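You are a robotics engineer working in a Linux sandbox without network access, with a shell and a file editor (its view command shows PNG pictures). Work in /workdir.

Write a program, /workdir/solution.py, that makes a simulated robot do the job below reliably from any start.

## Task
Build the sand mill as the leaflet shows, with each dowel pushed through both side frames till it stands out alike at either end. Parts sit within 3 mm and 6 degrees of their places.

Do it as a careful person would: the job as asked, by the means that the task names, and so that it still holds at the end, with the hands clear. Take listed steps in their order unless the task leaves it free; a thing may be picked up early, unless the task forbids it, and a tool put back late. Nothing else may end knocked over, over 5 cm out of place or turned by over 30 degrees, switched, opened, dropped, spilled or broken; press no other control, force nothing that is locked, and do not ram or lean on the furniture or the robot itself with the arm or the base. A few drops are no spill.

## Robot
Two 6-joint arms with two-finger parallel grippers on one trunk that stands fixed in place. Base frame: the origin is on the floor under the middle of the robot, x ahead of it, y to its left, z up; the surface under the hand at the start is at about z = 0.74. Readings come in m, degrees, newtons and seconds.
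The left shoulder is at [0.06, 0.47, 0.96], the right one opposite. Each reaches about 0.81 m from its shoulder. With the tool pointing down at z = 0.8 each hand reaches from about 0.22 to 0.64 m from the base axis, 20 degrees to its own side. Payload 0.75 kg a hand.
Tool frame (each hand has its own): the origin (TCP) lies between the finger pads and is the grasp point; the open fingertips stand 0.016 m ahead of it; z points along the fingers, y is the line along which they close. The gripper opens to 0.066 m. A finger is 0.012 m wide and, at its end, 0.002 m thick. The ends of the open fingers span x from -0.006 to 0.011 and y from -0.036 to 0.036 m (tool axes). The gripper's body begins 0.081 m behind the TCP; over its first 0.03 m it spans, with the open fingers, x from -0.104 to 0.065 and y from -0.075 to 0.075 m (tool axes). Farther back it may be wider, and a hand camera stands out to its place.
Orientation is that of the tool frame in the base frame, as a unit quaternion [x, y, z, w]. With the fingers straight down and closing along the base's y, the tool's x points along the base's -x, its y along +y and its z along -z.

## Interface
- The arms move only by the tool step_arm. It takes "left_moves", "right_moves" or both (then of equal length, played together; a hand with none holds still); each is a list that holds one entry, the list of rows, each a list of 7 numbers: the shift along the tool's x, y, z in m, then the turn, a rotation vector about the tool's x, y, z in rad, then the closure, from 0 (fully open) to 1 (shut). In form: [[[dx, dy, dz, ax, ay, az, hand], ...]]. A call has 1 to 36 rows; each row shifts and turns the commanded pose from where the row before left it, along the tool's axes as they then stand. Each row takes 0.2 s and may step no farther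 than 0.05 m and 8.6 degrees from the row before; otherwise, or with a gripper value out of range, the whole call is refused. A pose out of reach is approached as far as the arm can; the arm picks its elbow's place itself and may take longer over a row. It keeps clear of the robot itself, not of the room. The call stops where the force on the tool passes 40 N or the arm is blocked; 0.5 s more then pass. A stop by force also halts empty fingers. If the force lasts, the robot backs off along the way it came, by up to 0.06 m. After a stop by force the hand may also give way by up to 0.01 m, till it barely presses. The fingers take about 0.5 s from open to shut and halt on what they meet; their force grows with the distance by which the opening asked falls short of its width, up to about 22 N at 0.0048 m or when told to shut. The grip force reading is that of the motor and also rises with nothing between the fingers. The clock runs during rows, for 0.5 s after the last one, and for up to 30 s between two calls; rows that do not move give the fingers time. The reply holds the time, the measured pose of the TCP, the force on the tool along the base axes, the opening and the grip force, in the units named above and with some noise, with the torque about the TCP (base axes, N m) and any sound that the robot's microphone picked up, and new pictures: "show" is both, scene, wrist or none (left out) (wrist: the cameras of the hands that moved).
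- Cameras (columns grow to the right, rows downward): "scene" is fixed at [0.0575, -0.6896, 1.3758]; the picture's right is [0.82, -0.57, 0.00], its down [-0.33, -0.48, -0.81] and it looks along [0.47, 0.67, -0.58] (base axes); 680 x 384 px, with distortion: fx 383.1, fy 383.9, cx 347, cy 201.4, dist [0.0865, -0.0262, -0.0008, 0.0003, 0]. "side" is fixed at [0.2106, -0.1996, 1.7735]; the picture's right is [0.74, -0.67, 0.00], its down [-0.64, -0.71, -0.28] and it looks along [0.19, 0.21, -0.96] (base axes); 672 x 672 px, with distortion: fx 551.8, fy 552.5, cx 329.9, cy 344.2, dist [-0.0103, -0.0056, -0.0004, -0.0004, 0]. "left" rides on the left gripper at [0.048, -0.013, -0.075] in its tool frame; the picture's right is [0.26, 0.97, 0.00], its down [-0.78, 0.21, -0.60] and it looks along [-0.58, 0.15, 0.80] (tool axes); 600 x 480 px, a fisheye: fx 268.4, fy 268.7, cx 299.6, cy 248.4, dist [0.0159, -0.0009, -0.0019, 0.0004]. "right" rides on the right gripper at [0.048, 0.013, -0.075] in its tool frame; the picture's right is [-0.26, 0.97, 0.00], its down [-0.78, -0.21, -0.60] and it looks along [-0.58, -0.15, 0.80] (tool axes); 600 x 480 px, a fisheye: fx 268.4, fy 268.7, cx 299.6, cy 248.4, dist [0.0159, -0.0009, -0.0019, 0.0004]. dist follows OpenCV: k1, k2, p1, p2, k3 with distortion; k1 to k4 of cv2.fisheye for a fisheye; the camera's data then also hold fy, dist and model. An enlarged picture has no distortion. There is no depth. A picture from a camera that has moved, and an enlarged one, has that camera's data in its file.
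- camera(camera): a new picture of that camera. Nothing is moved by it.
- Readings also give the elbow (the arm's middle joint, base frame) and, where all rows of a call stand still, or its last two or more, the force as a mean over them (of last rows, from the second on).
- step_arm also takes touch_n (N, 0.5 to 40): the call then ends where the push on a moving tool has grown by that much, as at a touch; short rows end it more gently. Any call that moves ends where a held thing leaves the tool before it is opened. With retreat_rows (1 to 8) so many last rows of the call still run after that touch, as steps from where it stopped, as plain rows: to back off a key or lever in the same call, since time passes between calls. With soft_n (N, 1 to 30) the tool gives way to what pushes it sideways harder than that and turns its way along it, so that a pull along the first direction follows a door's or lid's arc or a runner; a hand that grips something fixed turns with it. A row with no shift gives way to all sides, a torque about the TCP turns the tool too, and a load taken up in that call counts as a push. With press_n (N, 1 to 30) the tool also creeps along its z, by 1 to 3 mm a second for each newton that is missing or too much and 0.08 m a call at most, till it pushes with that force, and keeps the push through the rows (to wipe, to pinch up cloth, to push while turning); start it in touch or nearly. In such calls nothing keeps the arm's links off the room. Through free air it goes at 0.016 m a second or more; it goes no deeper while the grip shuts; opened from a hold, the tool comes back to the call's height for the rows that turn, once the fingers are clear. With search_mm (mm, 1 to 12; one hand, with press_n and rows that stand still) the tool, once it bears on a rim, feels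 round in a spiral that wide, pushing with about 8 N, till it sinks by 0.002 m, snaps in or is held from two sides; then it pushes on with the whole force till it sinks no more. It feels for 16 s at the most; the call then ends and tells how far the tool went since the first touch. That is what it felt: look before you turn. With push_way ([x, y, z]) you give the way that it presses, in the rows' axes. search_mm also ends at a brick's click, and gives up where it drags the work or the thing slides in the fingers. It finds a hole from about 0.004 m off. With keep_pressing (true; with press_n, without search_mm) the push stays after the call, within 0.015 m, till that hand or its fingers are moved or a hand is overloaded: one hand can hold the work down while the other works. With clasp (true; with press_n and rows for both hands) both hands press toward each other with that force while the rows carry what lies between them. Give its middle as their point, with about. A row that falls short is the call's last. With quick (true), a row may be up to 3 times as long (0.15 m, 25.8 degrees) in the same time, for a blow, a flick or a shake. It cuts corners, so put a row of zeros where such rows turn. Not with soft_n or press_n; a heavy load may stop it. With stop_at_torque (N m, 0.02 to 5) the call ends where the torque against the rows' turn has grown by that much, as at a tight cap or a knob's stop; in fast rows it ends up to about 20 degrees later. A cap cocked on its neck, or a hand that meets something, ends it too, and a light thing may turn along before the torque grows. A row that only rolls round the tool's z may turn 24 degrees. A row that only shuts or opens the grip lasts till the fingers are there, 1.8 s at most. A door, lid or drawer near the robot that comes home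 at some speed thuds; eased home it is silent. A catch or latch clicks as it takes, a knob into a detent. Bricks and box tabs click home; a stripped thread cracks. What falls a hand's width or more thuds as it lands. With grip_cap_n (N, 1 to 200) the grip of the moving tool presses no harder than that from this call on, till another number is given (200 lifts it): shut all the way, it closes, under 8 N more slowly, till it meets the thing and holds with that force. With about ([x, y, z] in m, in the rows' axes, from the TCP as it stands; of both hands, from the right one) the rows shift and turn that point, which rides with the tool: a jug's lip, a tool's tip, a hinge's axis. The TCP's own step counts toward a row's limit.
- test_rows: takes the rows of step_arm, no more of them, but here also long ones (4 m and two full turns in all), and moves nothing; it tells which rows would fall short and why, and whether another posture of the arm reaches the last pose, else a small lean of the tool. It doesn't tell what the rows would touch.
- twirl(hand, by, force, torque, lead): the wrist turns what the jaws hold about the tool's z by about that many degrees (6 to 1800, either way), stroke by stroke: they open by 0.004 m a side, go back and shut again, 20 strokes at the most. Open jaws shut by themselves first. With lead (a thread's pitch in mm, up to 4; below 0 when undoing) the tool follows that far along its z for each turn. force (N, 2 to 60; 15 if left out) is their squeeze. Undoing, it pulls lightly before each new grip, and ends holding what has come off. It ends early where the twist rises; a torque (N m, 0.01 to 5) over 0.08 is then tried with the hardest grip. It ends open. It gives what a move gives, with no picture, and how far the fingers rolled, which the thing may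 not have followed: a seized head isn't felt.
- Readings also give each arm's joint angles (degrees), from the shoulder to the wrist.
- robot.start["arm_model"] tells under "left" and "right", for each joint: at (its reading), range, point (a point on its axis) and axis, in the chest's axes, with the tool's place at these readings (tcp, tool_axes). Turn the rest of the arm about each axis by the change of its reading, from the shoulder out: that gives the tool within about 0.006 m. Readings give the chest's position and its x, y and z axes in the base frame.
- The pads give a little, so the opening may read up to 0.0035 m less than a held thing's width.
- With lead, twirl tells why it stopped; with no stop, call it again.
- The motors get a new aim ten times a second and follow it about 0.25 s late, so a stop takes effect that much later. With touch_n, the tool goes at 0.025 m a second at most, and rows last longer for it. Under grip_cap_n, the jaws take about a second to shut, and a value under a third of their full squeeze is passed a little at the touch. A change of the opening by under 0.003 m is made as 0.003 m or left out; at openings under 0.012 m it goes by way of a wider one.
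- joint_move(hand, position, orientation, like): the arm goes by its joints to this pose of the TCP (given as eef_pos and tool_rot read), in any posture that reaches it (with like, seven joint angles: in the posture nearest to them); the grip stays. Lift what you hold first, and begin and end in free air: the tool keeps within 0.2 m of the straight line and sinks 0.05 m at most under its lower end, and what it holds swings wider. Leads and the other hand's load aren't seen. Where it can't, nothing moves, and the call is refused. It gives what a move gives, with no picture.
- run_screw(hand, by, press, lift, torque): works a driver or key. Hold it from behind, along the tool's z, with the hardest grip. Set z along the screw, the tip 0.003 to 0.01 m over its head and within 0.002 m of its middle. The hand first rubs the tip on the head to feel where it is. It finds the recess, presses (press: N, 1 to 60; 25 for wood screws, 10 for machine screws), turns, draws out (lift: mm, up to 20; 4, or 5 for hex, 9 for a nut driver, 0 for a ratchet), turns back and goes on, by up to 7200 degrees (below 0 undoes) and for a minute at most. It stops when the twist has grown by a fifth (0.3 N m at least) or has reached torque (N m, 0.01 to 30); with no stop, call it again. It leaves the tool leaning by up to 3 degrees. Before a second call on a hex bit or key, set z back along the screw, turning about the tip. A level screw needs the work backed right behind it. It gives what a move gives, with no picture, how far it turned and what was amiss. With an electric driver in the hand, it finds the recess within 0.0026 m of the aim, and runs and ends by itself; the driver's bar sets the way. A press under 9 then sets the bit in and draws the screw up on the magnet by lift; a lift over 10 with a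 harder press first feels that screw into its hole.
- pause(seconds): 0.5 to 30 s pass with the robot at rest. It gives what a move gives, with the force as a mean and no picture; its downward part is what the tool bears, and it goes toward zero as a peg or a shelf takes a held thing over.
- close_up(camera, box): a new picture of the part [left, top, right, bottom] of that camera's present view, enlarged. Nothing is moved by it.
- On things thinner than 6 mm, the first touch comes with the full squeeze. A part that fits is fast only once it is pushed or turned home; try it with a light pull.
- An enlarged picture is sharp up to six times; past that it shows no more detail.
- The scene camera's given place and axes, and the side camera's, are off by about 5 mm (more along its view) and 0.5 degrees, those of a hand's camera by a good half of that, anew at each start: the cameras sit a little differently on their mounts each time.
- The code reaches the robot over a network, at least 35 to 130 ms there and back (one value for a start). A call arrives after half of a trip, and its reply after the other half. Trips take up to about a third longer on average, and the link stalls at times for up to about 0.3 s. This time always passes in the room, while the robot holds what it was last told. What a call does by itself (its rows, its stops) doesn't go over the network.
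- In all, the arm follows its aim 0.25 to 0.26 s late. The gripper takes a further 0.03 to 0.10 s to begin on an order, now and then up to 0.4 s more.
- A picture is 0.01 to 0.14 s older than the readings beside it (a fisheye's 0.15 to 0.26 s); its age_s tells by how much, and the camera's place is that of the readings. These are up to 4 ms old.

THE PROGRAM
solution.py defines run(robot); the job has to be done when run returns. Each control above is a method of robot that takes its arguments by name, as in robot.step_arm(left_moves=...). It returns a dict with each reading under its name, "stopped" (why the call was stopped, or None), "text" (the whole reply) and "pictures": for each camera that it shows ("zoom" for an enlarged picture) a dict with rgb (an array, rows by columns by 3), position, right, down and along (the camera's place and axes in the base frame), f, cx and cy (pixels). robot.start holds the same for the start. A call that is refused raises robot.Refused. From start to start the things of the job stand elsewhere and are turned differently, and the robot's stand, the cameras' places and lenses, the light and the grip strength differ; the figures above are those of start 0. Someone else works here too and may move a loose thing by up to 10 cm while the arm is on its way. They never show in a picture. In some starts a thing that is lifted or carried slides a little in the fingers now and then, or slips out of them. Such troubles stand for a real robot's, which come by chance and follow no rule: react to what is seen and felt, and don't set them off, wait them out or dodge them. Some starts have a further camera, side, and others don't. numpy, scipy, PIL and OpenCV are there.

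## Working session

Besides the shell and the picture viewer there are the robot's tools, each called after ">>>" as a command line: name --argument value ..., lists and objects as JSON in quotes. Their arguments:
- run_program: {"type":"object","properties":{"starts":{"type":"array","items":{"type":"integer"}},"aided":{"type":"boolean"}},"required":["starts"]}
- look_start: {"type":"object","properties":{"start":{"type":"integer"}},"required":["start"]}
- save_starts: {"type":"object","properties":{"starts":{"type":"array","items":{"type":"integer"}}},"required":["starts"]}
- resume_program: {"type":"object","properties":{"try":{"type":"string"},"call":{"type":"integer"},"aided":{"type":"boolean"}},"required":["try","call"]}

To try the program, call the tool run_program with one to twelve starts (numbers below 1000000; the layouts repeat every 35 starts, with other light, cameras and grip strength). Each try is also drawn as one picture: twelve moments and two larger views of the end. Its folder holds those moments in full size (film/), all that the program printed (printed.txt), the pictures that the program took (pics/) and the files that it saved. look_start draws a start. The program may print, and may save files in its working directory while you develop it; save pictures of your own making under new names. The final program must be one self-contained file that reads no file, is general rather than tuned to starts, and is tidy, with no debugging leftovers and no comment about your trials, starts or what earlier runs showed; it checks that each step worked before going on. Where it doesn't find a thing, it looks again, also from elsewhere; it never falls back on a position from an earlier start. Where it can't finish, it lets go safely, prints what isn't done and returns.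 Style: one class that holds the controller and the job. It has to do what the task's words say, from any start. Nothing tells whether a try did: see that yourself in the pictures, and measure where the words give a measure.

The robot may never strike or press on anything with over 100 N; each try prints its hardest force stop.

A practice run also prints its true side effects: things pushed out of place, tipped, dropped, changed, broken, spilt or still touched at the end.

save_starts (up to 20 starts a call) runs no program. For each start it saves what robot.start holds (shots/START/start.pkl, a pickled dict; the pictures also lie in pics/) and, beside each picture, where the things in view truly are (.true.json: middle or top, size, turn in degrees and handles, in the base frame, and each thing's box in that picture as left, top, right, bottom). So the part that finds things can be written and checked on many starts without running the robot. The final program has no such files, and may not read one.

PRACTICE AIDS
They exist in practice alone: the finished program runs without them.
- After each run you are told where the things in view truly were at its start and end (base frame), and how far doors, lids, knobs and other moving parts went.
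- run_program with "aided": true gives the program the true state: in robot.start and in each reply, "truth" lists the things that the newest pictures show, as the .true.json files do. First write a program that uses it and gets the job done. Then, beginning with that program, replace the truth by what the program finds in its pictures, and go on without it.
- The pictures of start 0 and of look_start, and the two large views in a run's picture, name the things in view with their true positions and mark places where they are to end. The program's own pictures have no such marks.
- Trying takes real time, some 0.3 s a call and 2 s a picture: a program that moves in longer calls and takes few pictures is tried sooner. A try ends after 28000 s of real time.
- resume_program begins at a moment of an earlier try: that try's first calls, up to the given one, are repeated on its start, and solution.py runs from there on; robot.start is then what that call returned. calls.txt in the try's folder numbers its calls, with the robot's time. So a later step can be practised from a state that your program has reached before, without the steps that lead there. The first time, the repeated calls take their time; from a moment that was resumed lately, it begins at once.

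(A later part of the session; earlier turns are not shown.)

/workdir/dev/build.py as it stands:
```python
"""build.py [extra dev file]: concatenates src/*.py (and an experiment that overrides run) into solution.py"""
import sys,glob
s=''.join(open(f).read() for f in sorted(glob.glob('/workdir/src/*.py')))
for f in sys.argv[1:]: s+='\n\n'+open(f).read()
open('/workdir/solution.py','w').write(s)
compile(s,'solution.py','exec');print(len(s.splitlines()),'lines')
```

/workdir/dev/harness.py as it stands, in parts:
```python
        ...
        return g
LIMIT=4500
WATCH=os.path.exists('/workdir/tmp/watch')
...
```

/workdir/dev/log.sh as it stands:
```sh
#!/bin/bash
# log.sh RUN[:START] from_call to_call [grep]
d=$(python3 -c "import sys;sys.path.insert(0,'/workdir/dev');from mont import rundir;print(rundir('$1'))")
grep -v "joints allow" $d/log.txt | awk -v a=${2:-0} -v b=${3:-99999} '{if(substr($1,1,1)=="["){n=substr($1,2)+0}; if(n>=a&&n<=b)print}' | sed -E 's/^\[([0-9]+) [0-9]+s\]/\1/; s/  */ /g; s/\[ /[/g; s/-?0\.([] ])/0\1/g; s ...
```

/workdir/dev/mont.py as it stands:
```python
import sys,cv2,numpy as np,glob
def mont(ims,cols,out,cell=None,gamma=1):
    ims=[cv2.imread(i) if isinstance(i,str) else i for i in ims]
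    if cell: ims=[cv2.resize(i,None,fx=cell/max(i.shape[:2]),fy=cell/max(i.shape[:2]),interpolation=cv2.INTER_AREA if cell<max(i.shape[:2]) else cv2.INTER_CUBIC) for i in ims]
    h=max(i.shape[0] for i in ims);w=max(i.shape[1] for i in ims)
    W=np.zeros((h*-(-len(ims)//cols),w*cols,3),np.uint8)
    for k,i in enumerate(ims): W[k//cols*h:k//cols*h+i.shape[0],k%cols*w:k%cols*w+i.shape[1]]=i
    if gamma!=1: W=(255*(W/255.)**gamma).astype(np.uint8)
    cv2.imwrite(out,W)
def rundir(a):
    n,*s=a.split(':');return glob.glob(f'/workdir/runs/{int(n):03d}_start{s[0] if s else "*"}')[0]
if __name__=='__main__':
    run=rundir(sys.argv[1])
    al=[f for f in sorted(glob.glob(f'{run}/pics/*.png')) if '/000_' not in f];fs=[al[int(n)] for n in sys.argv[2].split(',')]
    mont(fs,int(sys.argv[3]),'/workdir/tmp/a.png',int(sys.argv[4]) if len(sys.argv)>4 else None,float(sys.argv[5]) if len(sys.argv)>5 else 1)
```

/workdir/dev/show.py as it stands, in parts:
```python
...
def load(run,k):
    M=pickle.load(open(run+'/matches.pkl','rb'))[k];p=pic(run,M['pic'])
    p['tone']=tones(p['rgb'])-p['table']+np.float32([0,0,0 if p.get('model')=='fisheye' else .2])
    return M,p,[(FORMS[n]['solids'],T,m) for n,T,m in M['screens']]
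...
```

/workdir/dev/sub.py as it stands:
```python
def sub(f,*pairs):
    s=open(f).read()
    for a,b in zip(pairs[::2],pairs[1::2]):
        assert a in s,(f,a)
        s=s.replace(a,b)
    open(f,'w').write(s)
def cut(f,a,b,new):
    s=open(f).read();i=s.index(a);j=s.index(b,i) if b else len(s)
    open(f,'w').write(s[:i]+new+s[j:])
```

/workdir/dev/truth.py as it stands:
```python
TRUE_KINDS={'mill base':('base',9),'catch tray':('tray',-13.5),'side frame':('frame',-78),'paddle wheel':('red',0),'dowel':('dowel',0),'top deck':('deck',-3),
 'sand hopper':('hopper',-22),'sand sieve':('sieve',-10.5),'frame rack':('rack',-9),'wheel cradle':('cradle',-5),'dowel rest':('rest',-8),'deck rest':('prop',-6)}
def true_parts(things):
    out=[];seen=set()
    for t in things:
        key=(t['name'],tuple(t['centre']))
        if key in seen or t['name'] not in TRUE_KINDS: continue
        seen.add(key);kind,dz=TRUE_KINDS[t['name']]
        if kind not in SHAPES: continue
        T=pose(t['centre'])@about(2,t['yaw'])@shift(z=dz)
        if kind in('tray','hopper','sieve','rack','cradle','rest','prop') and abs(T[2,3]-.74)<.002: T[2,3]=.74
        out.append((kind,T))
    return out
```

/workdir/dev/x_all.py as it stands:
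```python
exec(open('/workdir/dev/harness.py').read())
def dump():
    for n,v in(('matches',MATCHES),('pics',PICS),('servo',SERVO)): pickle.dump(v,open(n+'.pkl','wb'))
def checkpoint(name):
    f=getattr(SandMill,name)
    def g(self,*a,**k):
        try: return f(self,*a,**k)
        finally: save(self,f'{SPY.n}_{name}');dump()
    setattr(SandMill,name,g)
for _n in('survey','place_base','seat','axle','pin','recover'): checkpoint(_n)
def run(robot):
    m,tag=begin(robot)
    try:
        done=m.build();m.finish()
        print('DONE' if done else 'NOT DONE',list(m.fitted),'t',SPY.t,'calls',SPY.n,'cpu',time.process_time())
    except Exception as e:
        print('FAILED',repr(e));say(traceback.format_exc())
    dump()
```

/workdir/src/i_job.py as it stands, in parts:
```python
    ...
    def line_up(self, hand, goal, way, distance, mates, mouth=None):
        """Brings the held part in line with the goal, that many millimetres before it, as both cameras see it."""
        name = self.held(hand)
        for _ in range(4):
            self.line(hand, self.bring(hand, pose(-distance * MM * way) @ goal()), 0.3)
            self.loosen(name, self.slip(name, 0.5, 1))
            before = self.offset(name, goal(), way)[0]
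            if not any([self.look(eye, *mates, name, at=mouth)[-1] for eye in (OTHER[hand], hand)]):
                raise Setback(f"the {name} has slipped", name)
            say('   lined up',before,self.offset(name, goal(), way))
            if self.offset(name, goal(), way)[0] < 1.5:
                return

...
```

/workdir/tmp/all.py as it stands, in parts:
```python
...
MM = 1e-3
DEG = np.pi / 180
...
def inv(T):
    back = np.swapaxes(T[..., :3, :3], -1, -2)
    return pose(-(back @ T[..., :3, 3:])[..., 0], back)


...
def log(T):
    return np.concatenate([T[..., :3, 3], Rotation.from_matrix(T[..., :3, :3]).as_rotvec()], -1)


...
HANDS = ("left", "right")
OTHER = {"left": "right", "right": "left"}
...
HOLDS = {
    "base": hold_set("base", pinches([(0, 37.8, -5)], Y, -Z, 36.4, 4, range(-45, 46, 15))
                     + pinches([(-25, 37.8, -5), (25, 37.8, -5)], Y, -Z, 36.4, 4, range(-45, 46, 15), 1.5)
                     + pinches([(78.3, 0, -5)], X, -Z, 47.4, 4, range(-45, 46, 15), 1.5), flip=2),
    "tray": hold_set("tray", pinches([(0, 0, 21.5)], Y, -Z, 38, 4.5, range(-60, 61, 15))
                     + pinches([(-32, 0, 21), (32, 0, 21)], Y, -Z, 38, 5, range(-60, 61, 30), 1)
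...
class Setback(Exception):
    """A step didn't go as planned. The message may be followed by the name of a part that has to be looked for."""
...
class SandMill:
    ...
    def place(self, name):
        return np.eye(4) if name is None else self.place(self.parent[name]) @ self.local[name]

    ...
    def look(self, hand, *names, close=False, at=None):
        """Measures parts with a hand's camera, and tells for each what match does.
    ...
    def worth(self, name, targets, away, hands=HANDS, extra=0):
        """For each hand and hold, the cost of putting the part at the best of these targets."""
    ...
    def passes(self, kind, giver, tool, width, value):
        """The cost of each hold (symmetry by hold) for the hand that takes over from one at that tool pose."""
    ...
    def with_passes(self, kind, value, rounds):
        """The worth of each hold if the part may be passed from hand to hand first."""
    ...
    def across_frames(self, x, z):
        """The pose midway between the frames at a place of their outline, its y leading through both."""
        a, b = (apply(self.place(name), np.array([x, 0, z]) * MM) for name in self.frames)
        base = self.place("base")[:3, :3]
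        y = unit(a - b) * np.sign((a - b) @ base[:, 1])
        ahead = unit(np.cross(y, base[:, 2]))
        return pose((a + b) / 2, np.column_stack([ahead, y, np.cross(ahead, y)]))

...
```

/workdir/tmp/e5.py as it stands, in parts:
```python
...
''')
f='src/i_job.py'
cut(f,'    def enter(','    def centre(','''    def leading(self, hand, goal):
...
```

```bash
cd /workdir && W=130 dev/log.sh 042:65 713 830 | grep -vE "^[0-9]* (->|m[0-9]|creep|advance|trim|check|lined)" | cut -c1-110 | head -30; python3 - <<'EOF'
import sys;sys.path.insert(0,'dev')
from sub import *
sub('src/i_job.py','''            if not any([self.look(eye, *mates, name, at=mouth)[-1] for eye in (OTHER[hand], hand)]):
                raise Setback(f"the {name} has slipped", name)
''','''            mate, *_, part = zip(*(self.look(eye, *mates, name, at=mouth) for eye in (OTHER[hand], hand)))
            if not any(part):
                raise Setback(f"the {name} has slipped", name)
            if False in mate and not any(mate):
                raise Setback(f"the {mates[0]} isn't where it was", mates[0])
''')
EOF
cat src/f_sight2.py | sed -n 95,175p
```

```text
713 withdraw left
713 withdraw right
713 empty_hands
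713 put_aside deck
713 move deck
713 fetch deck
713 hand_over right
713 lay_down right
717 let_go right
719 find deck
719 watch right []
722 watch right []
724 merits [0.54 0.54 0.49 0.48 0.44 0.27 0.19 0.19 0.19 0.17 0.14 0.12]
724 sighting deck 6.3 m0.54 [560.4 -424.3 76.3] 180
724 sighting deck 4.6 m0.49 [561.3 -424.5 -106.7] 180
724 sighting deck 2.5 m0.27 [572.4 -414.7 -91.9] 180
724 merits [0.58 0.52 0.52 0.51 0.19 0.19 0.17 0.16 0.13 0.1 0.08 0.07]
724 sighting deck 6.8 m0.58 [562.5 -421.2 72.3] 180
724 sighting deck 4.8 m0.52 [560.5 -423.3 -107.8] 180
724 merits [0.19 0.17 0.17 0.17 0.16 0.16 0.15 0.15 0.15 0.14 0.14 0.04]
724 sighting deck 0.0 m0.19 [990.6 -500.2 -131. ] 180
724 sighting deck 0.0 m0.17 [1015. -545.4 -175.1] 180
724 sighting deck 0.0 m0.17 [977.7 -531.3 -168.1] 180
724 sighting deck 0.0 m0.17 [993.8 -503.6 50.6] 180
724 sighting deck 0.0 m0.16 [1008. -540.1 -173.6] 180
724 sighting deck 0.0 m0.16 [954. -529.6 -26. ] 180
724 sighting deck 0.0 m0.15 [970.8 -575.1 -51.4] 180
724 sighting deck 0.0 m0.15 [1005.8 -540.6 15.3] 180
724 FOUND deck [561.2 -424. 740.4 -0.1 -0.3 74. ] 11.7
724 review
    def overview(self, hand, x, y, tilt, distance):
        tool = shift(x, y * SIDE[hand], TABLE_TOP / MM) @ pointing(0, tilt, 180) @ shift(z=-distance)
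        self.step_aside(OTHER[hand])
        self.go(hand, self.joints(hand, tool))

    def survey(self):
        """Looks over the table, and again from other places while something is missing.
        The base comes first: its pictures tell how the cameras really point."""
        views, loose = [], bool(self.kind)
        self.empty_hands()
        for attempt in range(3):
            for hand in HANDS:
                for x, y, tilt, distance in OVERVIEWS:
                    if attempt:
                        self.watch(hand, np.array([x * MM, y * MM * SIDE[hand], TABLE_TOP]), [])
                    else:
                        self.overview(hand, x, y, tilt, distance)
                    views.append(self.snap(hand))
            if self.missing("base"):
                (evidence, *found), view = max(((self.seek([view], "base"), view) for view in views), key=lambda v: v[0][0])
                if evidence < EVIDENCE:
                    continue
                self.adopt([view], "base", *found)
            for view in self.revisit(sorted(views, key=lambda view: norm((view["eye"] - self.place("base"))[:3, 3]))):
                self.match(view, "base")
            bare = sum(bare_table(view, view["eye"]) for view in self.revisit(views))
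            self.table = ConvexHull(GROUND[bare > 0][:, :2]).equations
            say('TABLE',GROUND[bare>0].min(0),GROUND[bare>0].max(0))
            for kind in RESTING:
                while self.missing(kind):
                    evidence, *found = self.seek(views[-16:], kind, loose)
                    if evidence < EVIDENCE:
                        break
                    self.adopt(views[-16:], kind, *found, loose)
            if not self.missing("leaflet", *HOLDS):
                break
            loose = True
        if self.missing(*HOLDS):
            raise Failure(f"the {self.missing(*HOLDS)[0]} can't be found")
        self.unknown = 0

    def find(self, name):
        """Looks for a part that isn't where it was thought to be: around that place first, then everywhere."""
        kind, last, views = name.split()[0], self.place(name), []
        if name not in self.fitted:
            self.kind.pop(name, None)
        focus = np.r_[last[:2, 3], TABLE_TOP]
        free = sorted((hand for hand in HANDS if not self.held(hand)), key=lambda hand: -SIDE[hand] * focus[1])
        for hand in (free * 2)[:1] * 2 + free * 2:
            if not self.watch(hand, focus, []):
                continue
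            views.append(self.snap(hand))
            evidence, *found = self.seek(views, kind, True) if len(views) % 2 == 0 else (0,)
            if evidence > 2 * EVIDENCE:
                self.fitted.pop(name, None)
                self.kind.pop(name, None)
                self.adopt(views, kind, *found, True)
                break
        if name not in self.kind:
            self.survey()
        if name == "base":
            self.orient_base(last)

    def orient_base(self, like):
        if (inv(like) @ self.place("base"))[0, 0] < 0:
            self.turn_round("base")

    def review(self):
        """Sees from above whether the base and the parts that stand about are still where they were."""
        names = ["base", *self.standing()]
        seen = []
        for hand in HANDS:
            self.overview(hand, *OVERVIEWS[0])
            seen.append(self.look(hand, *names))
        for name, results in zip(names, zip(*seen)):
            if False in results and True not in results:
                self.find(name)

    def standing(self):
        return [name for name in ("tray", "hopper", "sieve", *WHEELS) if name in self.kind and self.parent[name] is None]
```

```bash
cd /workdir && cat dev/lib.py | head -40; cat > tmp/h1.py <<'EOF'
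def say(*a): pass
exec(open('/workdir/dev/lib.py').read())
np.set_printoptions(precision=1,suppress=True,linewidth=200)
d,n,tag=pickle.load(open('/workdir/runs/042_start65/state_711_seat.pkl','rb'))
m=SandMill.__new__(SandMill);m.__dict__.update(d);m.fitted={k:None for k in m.fitted}
name='deck';kind='deck';H=HOLDS[kind]
print(m.hold,H['width'][53],H['cost'][53],log(H['tool'][53])/np.r_[[MM]*3,[DEG]*3], m.place('deck')[:3,3])
value=m.worth(name,m.across_frames(0,140)[None],47*MM*Z)
for h in HANDS: print(h,value[h].min(),np.isfinite(value[h]).sum(),np.flatnonzero(np.isfinite(value[h])))
a1=m.with_passes(kind,value,1);a2=m.with_passes(kind,value,2)
for a in(value,a1,a2): print([round(a[h][53],1) for h in HANDS])
c=m.passes(kind,'right',inv(m.local[name]),m.opening['right']+1,a1['left']);print(np.sort(c,None)[:30],np.isfinite(c).sum())
c=m.passes(kind,'right',H['tool'][53],H['width'][53],a1['left']);print(np.sort(c,None)[:30],np.isfinite(c).sum())
print(log(inv(H['tool'][53])@inv(m.local[name]))/np.r_[[MM]*3,[DEG]*3],m.opening)
EOF
export OMP_NUM_THREADS=1 OPENBLAS_NUM_THREADS=1; python3 tmp/h1.py
```

```text
import sys,glob,pickle,time
sys.path.insert(0,'/workdir/dev');sys.path.insert(0,'/workdir')
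open('/workdir/tmp/all.py','w').write(''.join(open(_f).read() for _f in sorted(glob.glob('/workdir/src/*.py'))))
exec(compile(open('/workdir/tmp/all.py').read(),'/workdir/tmp/all.py','exec'))
np.set_printoptions(precision=4,suppress=True,linewidth=200)
from mont import mont
def cam_T(p): return pose(p['position'],Rotation.from_matrix(np.array([p['right'],p['down'],p['along']]).T).as_matrix())
def mmdeg(T): return np.round(log(T)/np.r_[[MM]*3,[DEG]*3],2)
def draw(pic,items,scale=2,crop=True):
    im=cv2.resize(pic['rgb'][:,:,::-1],None,fx=scale,fy=scale,interpolation=cv2.INTER_CUBIC);al=[]
    for sh,T,hide in items:
        m=marks(pic,sh,T,hide,10000)
        if m is None: continue
        for u,n in zip(m['pixel'],m['normal']):
            c=(u+.5)*scale-.5;t=np.array([-n[1],n[0]])*2
            cv2.line(im,tuple(((c-t)*16).astype(int)),tuple(((c+t)*16).astype(int)),(255,0,255) if scale>2 else (0,255,0),1 if scale>2 else 2,cv2.LINE_AA,4);al.append(c)
    if crop and al:
        a=np.maximum(np.min(al,0)-30,0).astype(int);b=(np.max(al,0)+30).astype(int);im=im[a[1]:b[1],a[0]:b[0]]
    return im
exec(open('/workdir/dev/truth.py').read())
from tools_layout import things as layout_things
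class FakeRobot:
    def __init__(s,start): s.start=start
def set_q(m,q,opening):
    for h in HANDS:
        block=m.block[h];keep=np.exp(-np.abs(q[h]-m.q[h]).sum()/0.8)
        m.cover[block]*=keep;m.cover[:,block]*=keep
        m.loosen(h,(1-keep**2)*spread(.35,.1)+spread(.05,.015));m.local[h]=exp(keep*log(m.local[h]))
        m.local[h+' arm']=forward(q[h]+m.offsets[h]);m.q[h]=q[h];m.opening[h]=opening[h]
def fake(s):
    m=SandMill(FakeRobot(pickle.load(open(f'/workdir/shots/{s}/start.pkl','rb'))));n={}
    for kind,T in true_parts(layout_things(s)):
        n[kind]=n.get(kind,0)+1
        m.add(kind+(f' {n[kind]}' if kind in('frame','dowel','red') else ''),None,T,spread(.5,.5),kind)
    return m
def state(run,tag):
    from mont import rundir
    d=rundir(run);f=sorted(glob.glob(f'{d}/state_{tag}*.pkl'))[0];D=pickle.load(open(f,'rb'))[0]
    m=SandMill.__new__(SandMill);m.__dict__.update(D);m.fitted=dict.fromkeys(D['fitted'])
    st=pickle.load(open('/workdir/shots/0/start.pkl','rb'));m.lens={h:st['pictures'][h] for h in HANDS};return m
{'left': np.int64(0), 'right': np.int64(53)} 10.5 2.0 [ -13.2  -22.    15.5 -177.3   -0.    31.3] [ 0.7 -0.2  0.8]
left 1.420297260268377e-06 49 [ 0  1  2  3  4  5  6  7  8  9 14 15 16 17 18 19 20 21 22 23 24 25 29 30 31 32 33 34 35 36 37 42 43 44 45 46 47 48 49 50 51 52 53 60 61 62 63 64 65]
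right 0.4536092452664372 4 [ 0  1 14 15]
[np.float64(2.2), np.float64(inf)]
[np.float64(2.2), np.float64(inf)]
[np.float64(2.2), np.float64(19.9)]
[inf inf inf inf inf inf inf inf inf inf inf inf inf inf inf inf inf inf inf inf inf inf inf inf inf inf inf inf inf inf] 0
[17.9 18.1  inf  inf  inf  inf  inf  inf  inf  inf  inf  inf  inf  inf  inf  inf  inf  inf  inf  inf  inf  inf  inf  inf  inf  inf  inf  inf  inf  inf] 2
[ 1.6  4.5 -0.4 18.1 -5.5 -8. ] {'left': 46.1, 'right': 9.7}
```

```bash
cd /workdir && sed -i 's/^LIMIT=4500/LIMIT=3200/' dev/harness.py && python3 dev/build.py dev/x_all.py && rm -rf src_bak_1600 && cp -r src src_bak_1600; df -h /workdir | tail -1; du -sh runs
```

```text
2786 lines
/dev/vda        252G  9.0G   73G  12% /
7.3G	runs
```

>>> run_program --starts '[69,70,71,72,74,75,76,77]' --aided true

```text
start 69: the program ran to its end; ended at 1828 s after 1310 calls; force stops 0; side effects: none; picture: runs/054_start69/film.png
truly, at the start (base frame, m): mill base middle [0.419, 0.143, 0.749], turned -85.0 degrees; catch tray middle [0.273, 0.196, 0.753], turned 106.0 degrees; side frame middle [0.569, 0.386, 0.836], turned -104.0 degrees; side frame middle [0.517, 0.4, 0.836], turned -104.0 degrees; paddle wheel middle [0.256, -0.245, 0.768], turned -54.0 degrees; paddle wheel middle [0.424, -0.008, 0.768], turned 178.0 degrees; dowel middle [0.302, -0.011, 0.755], turned -94.0 degrees; dowel middle [0.299, -0.055, 0.755], turned -94.0 degrees; dowel middle [0.297, -0.099, 0.755], turned -94.0 degrees; dowel middle [0.294, -0.143, 0.755], turned -94.0 degrees; top deck middle [0.544, -0.064, 0.755], turned -86.0 degrees; sand hopper middle [0.324, 0.315, 0.762], turned -74.0 degrees; sand sieve middle [0.346, 0.522, 0.75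], turned 172.0 degrees; dowel rest middle [0.298, -0.076, 0.748], turned -94.0 degrees; wheel cradle middle [0.405, -0.17, 0.745], turned -90.0 degrees; deck rest middle [0.544, -0.064, 0.746], turned -86.0 degrees
truly, at the end (base frame, m): mill base middle [0.314, 0.143, 0.749], turned 4.0 degrees; catch tray middle [0.315, 0.143, 0.759], turned 4.0 degrees; side frame middle [0.316, 0.118, 0.836], turned 4.0 degrees; side frame middle [0.313, 0.168, 0.836], turned 4.0 degrees; paddle wheel middle [0.338, 0.145, 0.811], turned 4.0 degrees; paddle wheel middle [0.288, 0.142, 0.851], turned -176.0 degrees; dowel middle [0.338, 0.145, 0.812], turned 4.0 degrees; dowel middle [0.288, 0.141, 0.852], turned -176.0 degrees; dowel middle [0.388, 0.148, 0.909], turned -176.0 degrees; dowel middle [0.241, 0.137, 0.909], turned -176.0 degrees; top deck middle [0.314, 0.143, 0.901], turned 4.0 degrees; sand hopper middle [0.3, 0.142, 0.912], turned 170.0 degrees; sand sieve middle [0.299, 0.143, 0.937], turned 177.0 degrees
Setback: the base isn't where it was
Setback: the dowel 1 doesn't go home
DONE ['tray', 'frame 1', 'frame 2', 'dowel 4', 'yellow', 'dowel 3', 'red', 'deck', 'dowel 2', 'dowel 1', 'hopper', 'sieve'] t 1827.7 calls 1310 cpu 214.518716912

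start 70: the program ran to its end; ended at 1608 s after 1131 calls; force stops 0; side effects: none; picture: runs/054_start70/film.png
truly, at the start (base frame, m): mill base middle [0.388, 0.029, 0.749], turned 15.0 degrees; catch tray middle [0.372, 0.173, 0.753], turned -7.0 degrees; side frame middle [0.589, 0.322, 0.836], turned -87.0 degrees; side frame middle [0.535, 0.319, 0.836], turned -87.0 degrees; paddle wheel middle [0.666, -0.186, 0.768], turned 56.0 degrees; paddle wheel middle [0.37, -0.406, 0.768], turned 6.0 degrees; dowel middle [0.342, -0.143, 0.755], turned -88.0 degrees; dowel middle [0.343, -0.187, 0.755], turned -88.0 degrees; dowel middle [0.345, -0.231, 0.755], turned -88.0 degrees; dowel middle [0.346, -0.275, 0.755], turned -88.0 degrees; top deck middle [0.558, -0.233, 0.755], turned -95.0 degrees; sand hopper middle [0.441, 0.264, 0.762], turned -77.0 degrees; sand sieve middle [0.67, 0.255, 0.75], turned -85.0 degrees; dowel rest middle [0.344, -0.209, 0.748], turned -88.0 degrees; wheel cradle middle [0.455, -0.22, 0.745], turned -90.0 degrees; deck rest middle [0.558, -0.233, 0.746], turned -95.0 degrees
truly, at the end (base frame, m): mill base middle [0.383, -0.054, 0.749], turned 0.0 degrees; catch tray middle [0.383, -0.055, 0.759], turned -180.0 degrees; side frame middle [0.384, -0.08, 0.836], turned 0.0 degrees; side frame middle [0.383, -0.03, 0.836], turned 0.0 degrees; paddle wheel middle [0.408, -0.056, 0.811], turned -180.0 degrees; paddle wheel middle [0.358, -0.056, 0.851], turned 0.0 degrees; dowel middle [0.408, -0.056, 0.812], turned -180.0 degrees; dowel middle [0.358, -0.055, 0.852], turned 0.0 degrees; dowel middle [0.458, -0.053, 0.909], turned -180.0 degrees; dowel middle [0.31, -0.056, 0.909], turned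 -180.0 degrees; top deck middle [0.384, -0.055, 0.901], turned 0.0 degrees; sand hopper middle [0.37, -0.055, 0.912], turned -46.0 degrees; sand sieve middle [0.371, -0.055, 0.937], turned -126.0 degrees
Setback: the arm stopped in row 9 (left hand): the held thing left the tool; the commanded pose is now the measured one
DONE ['tray', 'frame 1', 'frame 2', 'dowel 4', 'yellow', 'dowel 3', 'red', 'deck', 'dowel 2', 'dowel 1', 'hopper', 'sieve'] t 1607.8 calls 1131 cpu 141.20363923

start 71: the program ran to its end; ended at 1519 s after 1123 calls; force stops 0; side effects: none; picture: runs/054_start71/film.png
truly, at the start (base frame, m): mill base middle [0.551, 0.055, 0.749], turned 22.0 degrees; catch tray middle [0.323, 0.088, 0.753], turned -179.0 degrees; side frame middle [0.58, 0.267, 0.836], turned -95.0 degrees; side frame middle [0.526, 0.272, 0.836], turned -95.0 degrees; paddle wheel middle [0.383, -0.029, 0.768], turned 46.0 degrees; paddle wheel middle [0.472, -0.129, 0.768], turned 159.0 degrees; dowel middle [0.336, -0.123, 0.755], turned -95.0 degrees; dowel middle [0.332, -0.167, 0.755], turned -95.0 degrees; dowel middle [0.328, -0.211, 0.755], turned -95.0 degrees; dowel middle [0.324, -0.254, 0.755], turned -95.0 degrees; top deck middle [0.605, -0.207, 0.755], turned -86.0 degrees; sand hopper middle [0.356, 0.23, 0.762], turned -140.0 degrees; sand sieve middle [0.38, 0.38, 0.75], turned 150.0 degrees; dowel rest middle [0.33, -0.188, 0.748], turned -95.0 degrees; wheel cradle middle [0.455, -0.27, 0.745], turned -90.0 degrees; frame rack middle [0.553, 0.27, 0.749], turned -95.0 degrees
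truly, at the end (base frame, m): mill base middle [0.367, 0.111, 0.749], turned 15.0 degrees; catch tray middle [0.367, 0.111, 0.759], turned -165.0 degrees; side frame middle [0.374, 0.087, 0.836], turned -165.0 degrees; side frame middle [0.361, 0.135, 0.836], turned -165.0 degrees; paddle wheel middle [0.344, 0.105, 0.811], turned -165.0 degrees; paddle wheel middle [0.392, 0.119, 0.851], turned -165.0 degrees; dowel middle [0.344, 0.104, 0.812], turned -165.0 degrees; dowel middle [0.392, 0.117, 0.852], turned -165.0 degrees; dowel middle [0.296, 0.092, 0.909], turned -165.0 degrees; dowel middle [0.439, 0.13, 0.909], turned -165.0 degrees; top deck middle [0.367, 0.111, 0.901], turned -165.0 degrees; sand hopper middle [0.38, 0.115, 0.912], turned 17.0 degrees; sand sieve middle [0.38, 0.115, 0.937], turned 51.0 degrees
Setback: the base isn't where it was
DONE ['tray', 'frame 1', 'frame 2', 'dowel 1', 'yellow', 'dowel 2', 'red', 'deck', 'dowel 3', 'dowel 4', 'hopper', 'sieve'] t 1518.9 calls 1123 cpu 147.529230013

start 72: the program ran to its end; ended at 1467 s after 1072 calls; force stops 0; side effects: none; picture: runs/054_start72/film.png
truly, at the start (base frame, m): mill base middle [0.367, 0.104, 0.749], turned -92.0 degrees; catch tray middle [0.302, 0.288, 0.753], turned 2.0 degrees; side frame middle [0.455, 0.487, 0.836], turned -60.0 degrees; side frame middle [0.409, 0.461, 0.836], turned -60.0 degrees; paddle wheel middle [0.368, -0.14, 0.772], turned 0.0 degrees; paddle wheel middle [0.49, 0.203, 0.768], turned 33.0 degrees; dowel middle [0.242, 0.009, 0.755], turned -93.0 degrees; dowel middle [0.24, -0.035, 0.755], turned -93.0 degrees; dowel middle [0.237, -0.079, 0.755], turned -93.0 degrees; dowel middle [0.234, -0.123, 0.755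], turned -93.0 degrees; top deck middle [0.5, -0.154, 0.755], turned -113.0 degrees; sand hopper middle [0.248, 0.506, 0.762], turned -139.0 degrees; sand sieve middle [0.234, 0.108, 0.75], turned 37.0 degrees; wheel cradle middle [0.343, -0.115, 0.745], turned -95.0 degrees; dowel rest middle [0.238, -0.057, 0.748], turned -93.0 degrees; deck rest middle [0.5, -0.154, 0.746], turned -113.0 degrees
truly, at the end (base frame, m): mill base middle [0.401, 0.094, 0.749], turned -14.0 degrees; catch tray middle [0.4, 0.094, 0.759], turned -14.0 degrees; side frame middle [0.394, 0.069, 0.836], turned -14.0 degrees; side frame middle [0.407, 0.118, 0.836], turned -14.0 degrees; paddle wheel middle [0.424, 0.09, 0.811], turned 166.0 degrees; paddle wheel middle [0.376, 0.102, 0.851], turned 166.0 degrees; dowel middle [0.424, 0.088, 0.812], turned 166.0 degrees; dowel middle [0.376, 0.1, 0.852], turned -14.0 degrees; dowel middle [0.472, 0.075, 0.909], turned 166.0 degrees; dowel middle [0.329, 0.112, 0.909], turned 166.0 degrees; top deck middle [0.401, 0.093, 0.901], turned -14.0 degrees; sand hopper middle [0.387, 0.097, 0.912], turned 7.0 degrees; sand sieve middle [0.387, 0.097, 0.937], turned -43.0 degrees; frame rack middle [0.432, 0.474, 0.749], turned -61.0 degrees
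DONE ['tray', 'frame 1', 'frame 2', 'dowel 4', 'yellow', 'dowel 3', 'red', 'deck', 'dowel 2', 'dowel 1', 'hopper', 'sieve'] t 1467.1 calls 1072 cpu 151.194044752

start 74: the program ran to its end; ended at 1673 s after 1137 calls; force stops 0; side effects: none; picture: runs/054_start74/film.png
truly, at the start (base frame, m): mill base middle [0.623, -0.089, 0.749], turned 55.0 degrees; catch tray middle [0.385, -0.025, 0.753], turned -162.0 degrees; side frame middle [0.503, 0.294, 0.836], turned -69.0 degrees; side frame middle [0.452, 0.275, 0.836], turned -69.0 degrees; paddle wheel middle [0.399, -0.153, 0.768], turned 85.0 degrees; paddle wheel middle [0.651, -0.254, 0.768], turned 141.0 degrees; dowel middle [0.359, -0.27, 0.755], turned -91.0 degrees; dowel middle [0.358, -0.314, 0.755], turned -91.0 degrees; dowel middle [0.357, -0.358, 0.755], turned -91.0 degrees; dowel middle [0.357, -0.402, 0.755], turned -91.0 degrees; top deck middle [0.549, -0.353, 0.755], turned -95.0 degrees; sand hopper middle [0.337, 0.209, 0.762], turned -143.0 degrees; sand sieve middle [0.399, 0.106, 0.75], turned -19.0 degrees; dowel rest middle [0.358, -0.336, 0.748], turned -91.0 degrees; wheel cradle middle [0.455, -0.32, 0.745], turned -90.0 degrees; deck rest middle [0.549, -0.353, 0.746], turned -95.0 degrees
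truly, at the end (base frame, m): mill base middle [0.444, -0.16, 0.749], turned 11.0 degrees; catch tray middle [0.444, -0.159, 0.759], turned 11.0 degrees; side frame middle [0.448, -0.185, 0.836], turned 11.0 degrees; side frame middle [0.439, -0.135, 0.836], turned 11.0 degrees; paddle wheel middle [0.468, -0.157, 0.811], turned -169.0 degrees; paddle wheel middle [0.418, -0.165, 0.851], turned -169.0 degrees; dowel middle [0.468, -0.156, 0.812], turned -169.0 degrees; dowel middle [0.418, -0.164, 0.852], turned -169.0 degrees; dowel middle [0.516, -0.145, 0.909], turned -169.0 degrees; dowel middle [0.371, -0.175, 0.909], turned -169.0 degrees; top deck middle [0.443, -0.16, 0.901], turned 11.0 degrees; sand hopper middle [0.429, -0.162, 0.912], turned -93.0 degrees; sand sieve middle [0.428, -0.162, 0.937], turned -103.0 degrees
Setback: the left hand can't steady the frames
DONE ['tray', 'frame 1', 'frame 2', 'dowel 1', 'yellow', 'dowel 2', 'red', 'deck', 'dowel 3', 'dowel 4', 'hopper', 'sieve'] t 1673.0 calls 1137 cpu 154.206514961

start 75: the program ran to its end; ended at 1616 s after 1120 calls; force stops 0; side effects: none; picture: runs/054_start75/film.png
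truly, at the start (base frame, m): mill base middle [0.588, 0.122, 0.749], turned 4.0 degrees; catch tray middle [0.406, 0.313, 0.753], turned -19.0 degrees; side frame middle [0.663, 0.421, 0.836], turned -68.0 degrees; side frame middle [0.613, 0.401, 0.836], turned -68.0 degrees; paddle wheel middle [0.37, 0.077, 0.768], turned 71.0 degrees; paddle wheel middle [0.512, -0.158, 0.772], turned -88.0 degrees; dowel middle [0.369, -0.006, 0.755], turned -91.0 degrees; dowel middle [0.368, -0.05, 0.755], turned -91.0 degrees; dowel middle [0.367, -0.094, 0.755], turned -91.0 degrees; dowel middle [0.366, -0.138, 0.755], turned -91.0 degrees; top deck middle [0.624, -0.098, 0.755], turned -98.0 degrees; sand hopper middle [0.402, 0.506, 0.762], turned -157.0 degrees; sand sieve middle [0.411, 0.18, 0.75], turned 127.0 degrees; dowel rest middle [0.368, -0.071, 0.748], turned -91.0 degrees; wheel cradle middle [0.511, -0.11, 0.745], turned -88.0 degrees; deck rest middle [0.624, -0.098, 0.746], turned -98.0 degrees
truly, at the end (base frame, m): mill base middle [0.424, 0.126, 0.749], turned -1.0 degrees; catch tray middle [0.424, 0.126, 0.759], turned 179.0 degrees; side frame middle [0.424, 0.101, 0.836], turned -1.0 degrees; side frame middle [0.425, 0.151, 0.836], turned -1.0 degrees; paddle wheel middle [0.448, 0.126, 0.811], turned -1.0 degrees; paddle wheel middle [0.399, 0.128, 0.851], turned 1.0 degrees; dowel middle [0.448, 0.126, 0.812], turned 179.0 degrees; dowel middle [0.398, 0.128, 0.852], turned 179.0 degrees; dowel middle [0.498, 0.124, 0.909], turned 179.0 degrees; dowel middle [0.35, 0.127, 0.909], turned 179.0 degrees; top deck middle [0.425, 0.126, 0.901], turned -1.0 degrees; sand hopper middle [0.411, 0.126, 0.912], turned 107.0 degrees; sand sieve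 middle [0.411, 0.126, 0.937], turned 33.0 degrees
DONE ['tray', 'frame 1', 'frame 2', 'dowel 1', 'yellow', 'dowel 2', 'red', 'deck', 'dowel 3', 'dowel 4', 'hopper', 'sieve'] t 1615.8 calls 1120 cpu 146.046494979

start 76: the program ran to its end; ended at 483 s after 252 calls; force stops 0; side effects: none; picture: runs/054_start76/film.png
truly, at the start (base frame, m): mill base middle [0.5, 0.088, 0.749], turned 107.0 degrees; catch tray middle [0.313, 0.239, 0.753], turned -115.0 degrees; side frame middle [0.607, 0.371, 0.836], turned -78.0 degrees; side frame middle [0.554, 0.36, 0.836], turned -78.0 degrees; paddle wheel middle [0.317, -0.018, 0.768], turned -79.0 degrees; paddle wheel middle [0.426, -0.404, 0.768], turned -94.0 degrees; dowel middle [0.324, -0.142, 0.755], turned -76.0 degrees; dowel middle [0.334, -0.185, 0.755], turned -76.0 degrees; dowel middle [0.344, -0.228, 0.755], turned -76.0 degrees; dowel middle [0.355, -0.271, 0.755], turned -76.0 degrees; top deck middle [0.572, -0.27, 0.755], turned -99.0 degrees; sand hopper middle [0.433, 0.353, 0.762], turned 166.0 degrees; sand sieve middle [0.355, 0.108, 0.75], turned 77.0 degrees; dowel rest middle [0.339, -0.206, 0.748], turned -76.0 degrees; frame rack middle [0.581, 0.366, 0.749], turned -78.0 degrees; wheel cradle middle [0.455, -0.22, 0.745], turned -90.0 degrees
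truly, at the end (base frame, m): mill base middle [0.367, -0.041, 0.749], turned 0.0 degrees; catch tray middle [0.367, -0.041, 0.759], turned -180.0 degrees; side frame middle [0.596, 0.367, 0.836], turned -73.0 degrees; side frame middle [0.367, -0.016, 0.836], turned 0.0 degrees; paddle wheel middle [0.339, -0.496, 0.769], turned 60.0 degrees; paddle wheel middle [0.426, -0.404, 0.768], turned -94.0 degrees; dowel middle [0.324, -0.142, 0.755], turned -76.0 degrees; dowel middle [0.334, -0.185, 0.755], turned -76.0 degrees; dowel middle [0.344, -0.228, 0.755], turned -76.0 degrees; dowel middle [0.355, -0.271, 0.755], turned -76.0 degrees; top deck middle [0.572, -0.27, 0.755], turned -99.0 degrees; sand hopper middle [0.433, 0.353, 0.762], turned 166.0 degrees; sand sieve middle [0.355, 0.108, 0.75], turned 77.0 degrees
Setback: the frame 2 isn't where it was
Giving up: the frame 2 can't be found
NOT DONE ['tray', 'frame 1'] t 482.7 calls 252 cpu 88.180043193

start 77: the program ran to its end; ended at 1838 s after 1256 calls; force stops 0; side effects: none; picture: runs/054_start77/film.png
truly, at the start (base frame, m): mill base middle [0.391, 0.02, 0.749], turned -89.0 degrees; catch tray middle [0.264, 0.18, 0.753], turned -102.0 degrees; side frame middle [0.503, 0.336, 0.836], turned -84.0 degrees; side frame middle [0.449, 0.33, 0.836], turned -84.0 degrees; paddle wheel middle [0.609, 0.155, 0.768], turned -78.0 degrees; paddle wheel middle [0.447, -0.332, 0.769], turned 107.0 degrees; dowel middle [0.266, -0.122, 0.755], turned -89.0 degrees; dowel middle [0.267, -0.166, 0.755], turned -89.0 degrees; dowel middle [0.268, -0.21, 0.755], turned -89.0 degrees; dowel middle [0.269, -0.254, 0.755], turned -89.0 degrees; top deck middle [0.551, -0.169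, 0.755], turned -115.0 degrees; sand hopper middle [0.375, 0.174, 0.762], turned -77.0 degrees; sand sieve middle [0.625, 0.352, 0.75], turned -73.0 degrees; frame rack middle [0.476, 0.333, 0.749], turned -84.0 degrees; dowel rest middle [0.267, -0.188, 0.748], turned -89.0 degrees; wheel cradle middle [0.395, -0.206, 0.745], turned -83.0 degrees
truly, at the end (base frame, m): mill base middle [0.339, 0.062, 0.749], turned 13.0 degrees; catch tray middle [0.339, 0.062, 0.759], turned 13.0 degrees; side frame middle [0.344, 0.038, 0.836], turned 13.0 degrees; side frame middle [0.333, 0.087, 0.836], turned 13.0 degrees; paddle wheel middle [0.362, 0.069, 0.811], turned -167.0 degrees; paddle wheel middle [0.313, 0.058, 0.851], turned 14.0 degrees; dowel middle [0.361, 0.069, 0.812], turned -167.0 degrees; dowel middle [0.313, 0.056, 0.852], turned -167.0 degrees; dowel middle [0.41, 0.08, 0.909], turned -167.0 degrees; dowel middle [0.266, 0.046, 0.909], turned 13.0 degrees; top deck middle [0.339, 0.062, 0.901], turned 13.0 degrees; sand hopper middle [0.325, 0.059, 0.912], turned 43.0 degrees; sand sieve middle [0.325, 0.06, 0.937], turned 13.0 degrees
Setback: the dowel 3 doesn't go home
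Setback: the dowel 3 isn't where it was put
DONE ['tray', 'frame 1', 'frame 2', 'dowel 4', 'yellow', 'dowel 3', 'red', 'deck', 'dowel 2', 'dowel 1', 'hopper', 'sieve'] t 1837.8 calls 1256 cpu 164.359629149
```

```bash
cd /workdir; ls runs/054_start76 | grep -v state; W=150 dev/log.sh 054:76 195 260 | grep -vE "^[0-9]* (->|creep)" | cut -c1-140 | awk '/sighting|merits/{c++; if(c>30) next} {print}' | head -90
```

```text
calls.txt
film
film.png
log.txt
matches.pkl
pics
pics.pkl
printed.txt
servo.pkl
solution.py
196 watch right []
196 watch left []
198 merits [0.78 0.44 0.42 0.41 0.39 0.38 0.38 0.37 0.37 0.36 0.34 0.32]
198 sighting frame 0.0 m0.78 [975.1 300.7 92.7] 180
198 sighting frame 0.0 m0.44 [935.3 404.3 111.3] 180
198 sighting frame 0.0 m0.42 [415.1 79.6 78.3] 180
198 sighting frame 0.0 m0.41 [952.7 212.4 112.7] 180
198 sighting frame 0.0 m0.39 [681.3 232.2 -44.9] 180
198 merits [0.26 0.14 0.13 0.13 0.12 0.12 0.11 0.11 0.11 0.09 0.04 -0.01]
198 sighting frame 0.0 m0.26 [366.6 -452. -1.8] 180
198 sighting frame 0.0 m0.14 [260.1 137.1 83.2] 180
198 sighting frame 0.0 m0.13 [323.6 212.6 158.7] 180
198 merits [0.24 0.17 0.15 0.14 0.12 0.12 0.12 0.11 0.1 0.04 0.04 0.03]
198 sighting frame 0.0 m0.24 [361.9 -617.5 -2. ] 180
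198 sighting frame 0.0 m0.17 [286.5 -513.9 -92.7] 180
198 sighting frame 0.0 m0.15 [284.4 101.6 -94.9] 180
198 sighting frame 0.0 m0.14 [263.4 34.2 -33.4] 180
198 watch right []
198 survey
198 empty_hands
198 step_aside right
202 step_aside right
204 step_aside right
206 step_aside right
208 step_aside left
211 step_aside left
213 step_aside left
215 step_aside left
217 m194 p74 r base 0.82/0.81 n56 s1 [1.3 -0.7 0 0 0 0.2]
217 m195 p73 r base 0.66/0.57 n193 s1 [-0.4 0.7 -0.1 0 0.1 -0.2]
217 m196 p70 l base 0.88/0.81 n19 s0 [-0.6 -0.1 0 0 0 0 ]
217 m197 p69 l base 0.82/0.74 n140 s1 [-0.3 0 -0.3 0.1 0 0 ]
217 m198 p75 r base: None
217 m199 p76 r base 0.88/0.80 n158 s0 [0.4 -0.2 -0.2 0 -0.1 0 ]
217 m200 p71 l base: None
217 m201 p72 l base 0.93/0.77 n54 s0 [0.2 0.3 -0.4 0 0 0 ]
217 TABLE [0.26 -0.6 0.74] [1. 0.7 0.74]
217 merits [1.64 1.37 1.34 1.29 1.15 0.82 0.63 0.62 0.48 0.42 0.42 0.36]
217 sighting frame 0.0 m1.64 [667.9 -4.5 -105. ] 180
217 sighting frame 0.0 m1.37 [962.7 576.7 -95.7] 180
217 sighting frame 0.0 m1.34 [671.4 10.6 -104.6] 180
217 sighting frame 0.0 m1.29 [652.3 -68.1 -105. ] 180
217 sighting frame 0.0 m1.15 [653.5 -64.5 80.4] 180
217 merits [0.35 0.34 0.33 0.3 0.28 0.27 0.27 0.22 0.2 0.19 0.14 -0.04]
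217 sighting frame 0.0 m0.35 [687.4 7.8 82.1] 180
217 sighting frame 0.4 m0.34 [918.6 144. -97.6] 180
217 sighting frame 0.0 m0.30 [671.3 471.1 37.2] 180
217 sighting frame 0.0 m0.28 [716.3 500.5 30.8] 180
217 sighting frame 0.0 m0.27 [726. 148. 71.3] 180
217 sighting frame 0.0 m0.27 [615.3 414.6 106.5] 180
217 sighting frame 0.0 m0.22 [809.7 383.4 -143.2] 180
217 sighting frame 0.0 m0.20 [755.8 455.6 -62.9] 180
217 watch left []
219 watch left []
221 watch left []
223 watch left []
225 watch right []
227 watch right []
229 watch right []
231 watch right []
233 m202 p81 r base 0.71/0.31 n210 s2 [0.8 -1.1 -1.1 -0.2 0 -0.2]
233 m203 p77 l base 0.91/0.76 n111 s1 [-0.7 0.2 0 -0.1 0.1 -0.1]
233 m204 p74 r base 0.82/0.81 n56 s1 [0.7 -0.2 0 0 -0.1 0 ]
233 m205 p73 r base 0.75/0.59 n170 s0 [-0.2 0.3 -0.1 0 0.1 0 ]
233 m206 p70 l base 0.88/0.81 n19 s0 [-0.3 0 0 0 0 0 ]
233 m207 p69 l base 0.82/0.77 n139 s0 [-0.2 0 -0.3 0 0 0 ]
233 m208 p78 l base: None
233 m209 p82 r base: None
233 m210 p79 l base: None
233 m211 p75 r base: None
233 m212 p83 r base: None
233 m213 p84 r base 0.82/0.72 n40 s0 [-0.1 -0.1 -0.1 0 0 0 ]
233 m214 p76 r base 0.86/0.73 n164 s0 [0.1 0.1 0.1 0 0 0 ]
233 m215 p71 l base: None
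233 m216 p72 l base 0.93/0.77 n54 s0 [0.3 0.2 -0.2 0 0 0 ]
233 m217 p80 l base 0.77/0.55 n38 s0 [-0.3 0 0 0 0 0 ]
233 TABLE [0.26 -0.6 0.74] [1. 0.71 0.74]
233 watch left []
235 watch left []
237 watch left []
239 watch left []
241 watch right []
243 watch right []
246 watch right []
248 watch right []
250 m218 p89 r base 0.82/0.71 n137 s1 [-0.3 0.4 -0.1 0 0.1 0.1]
250 m219 p81 r base 0.72/0.26 n206 s1 [0.3 -0.2 -0.2 0 0 -0.1]
250 m220 p90 r base 0.93/0.80 n43 s1 [-0.4 0.5 0.2 0 0.1 0.1]
250 m221 p77 l base 0.91/0.73 n106 s0 [-0.4 0 0.1 0 0 -0.1]
250 m222 p85 l base 0.94/0.87 n101 s1 [0.4 -0.1 0.2 -0.1 -0.1 0 ]
```

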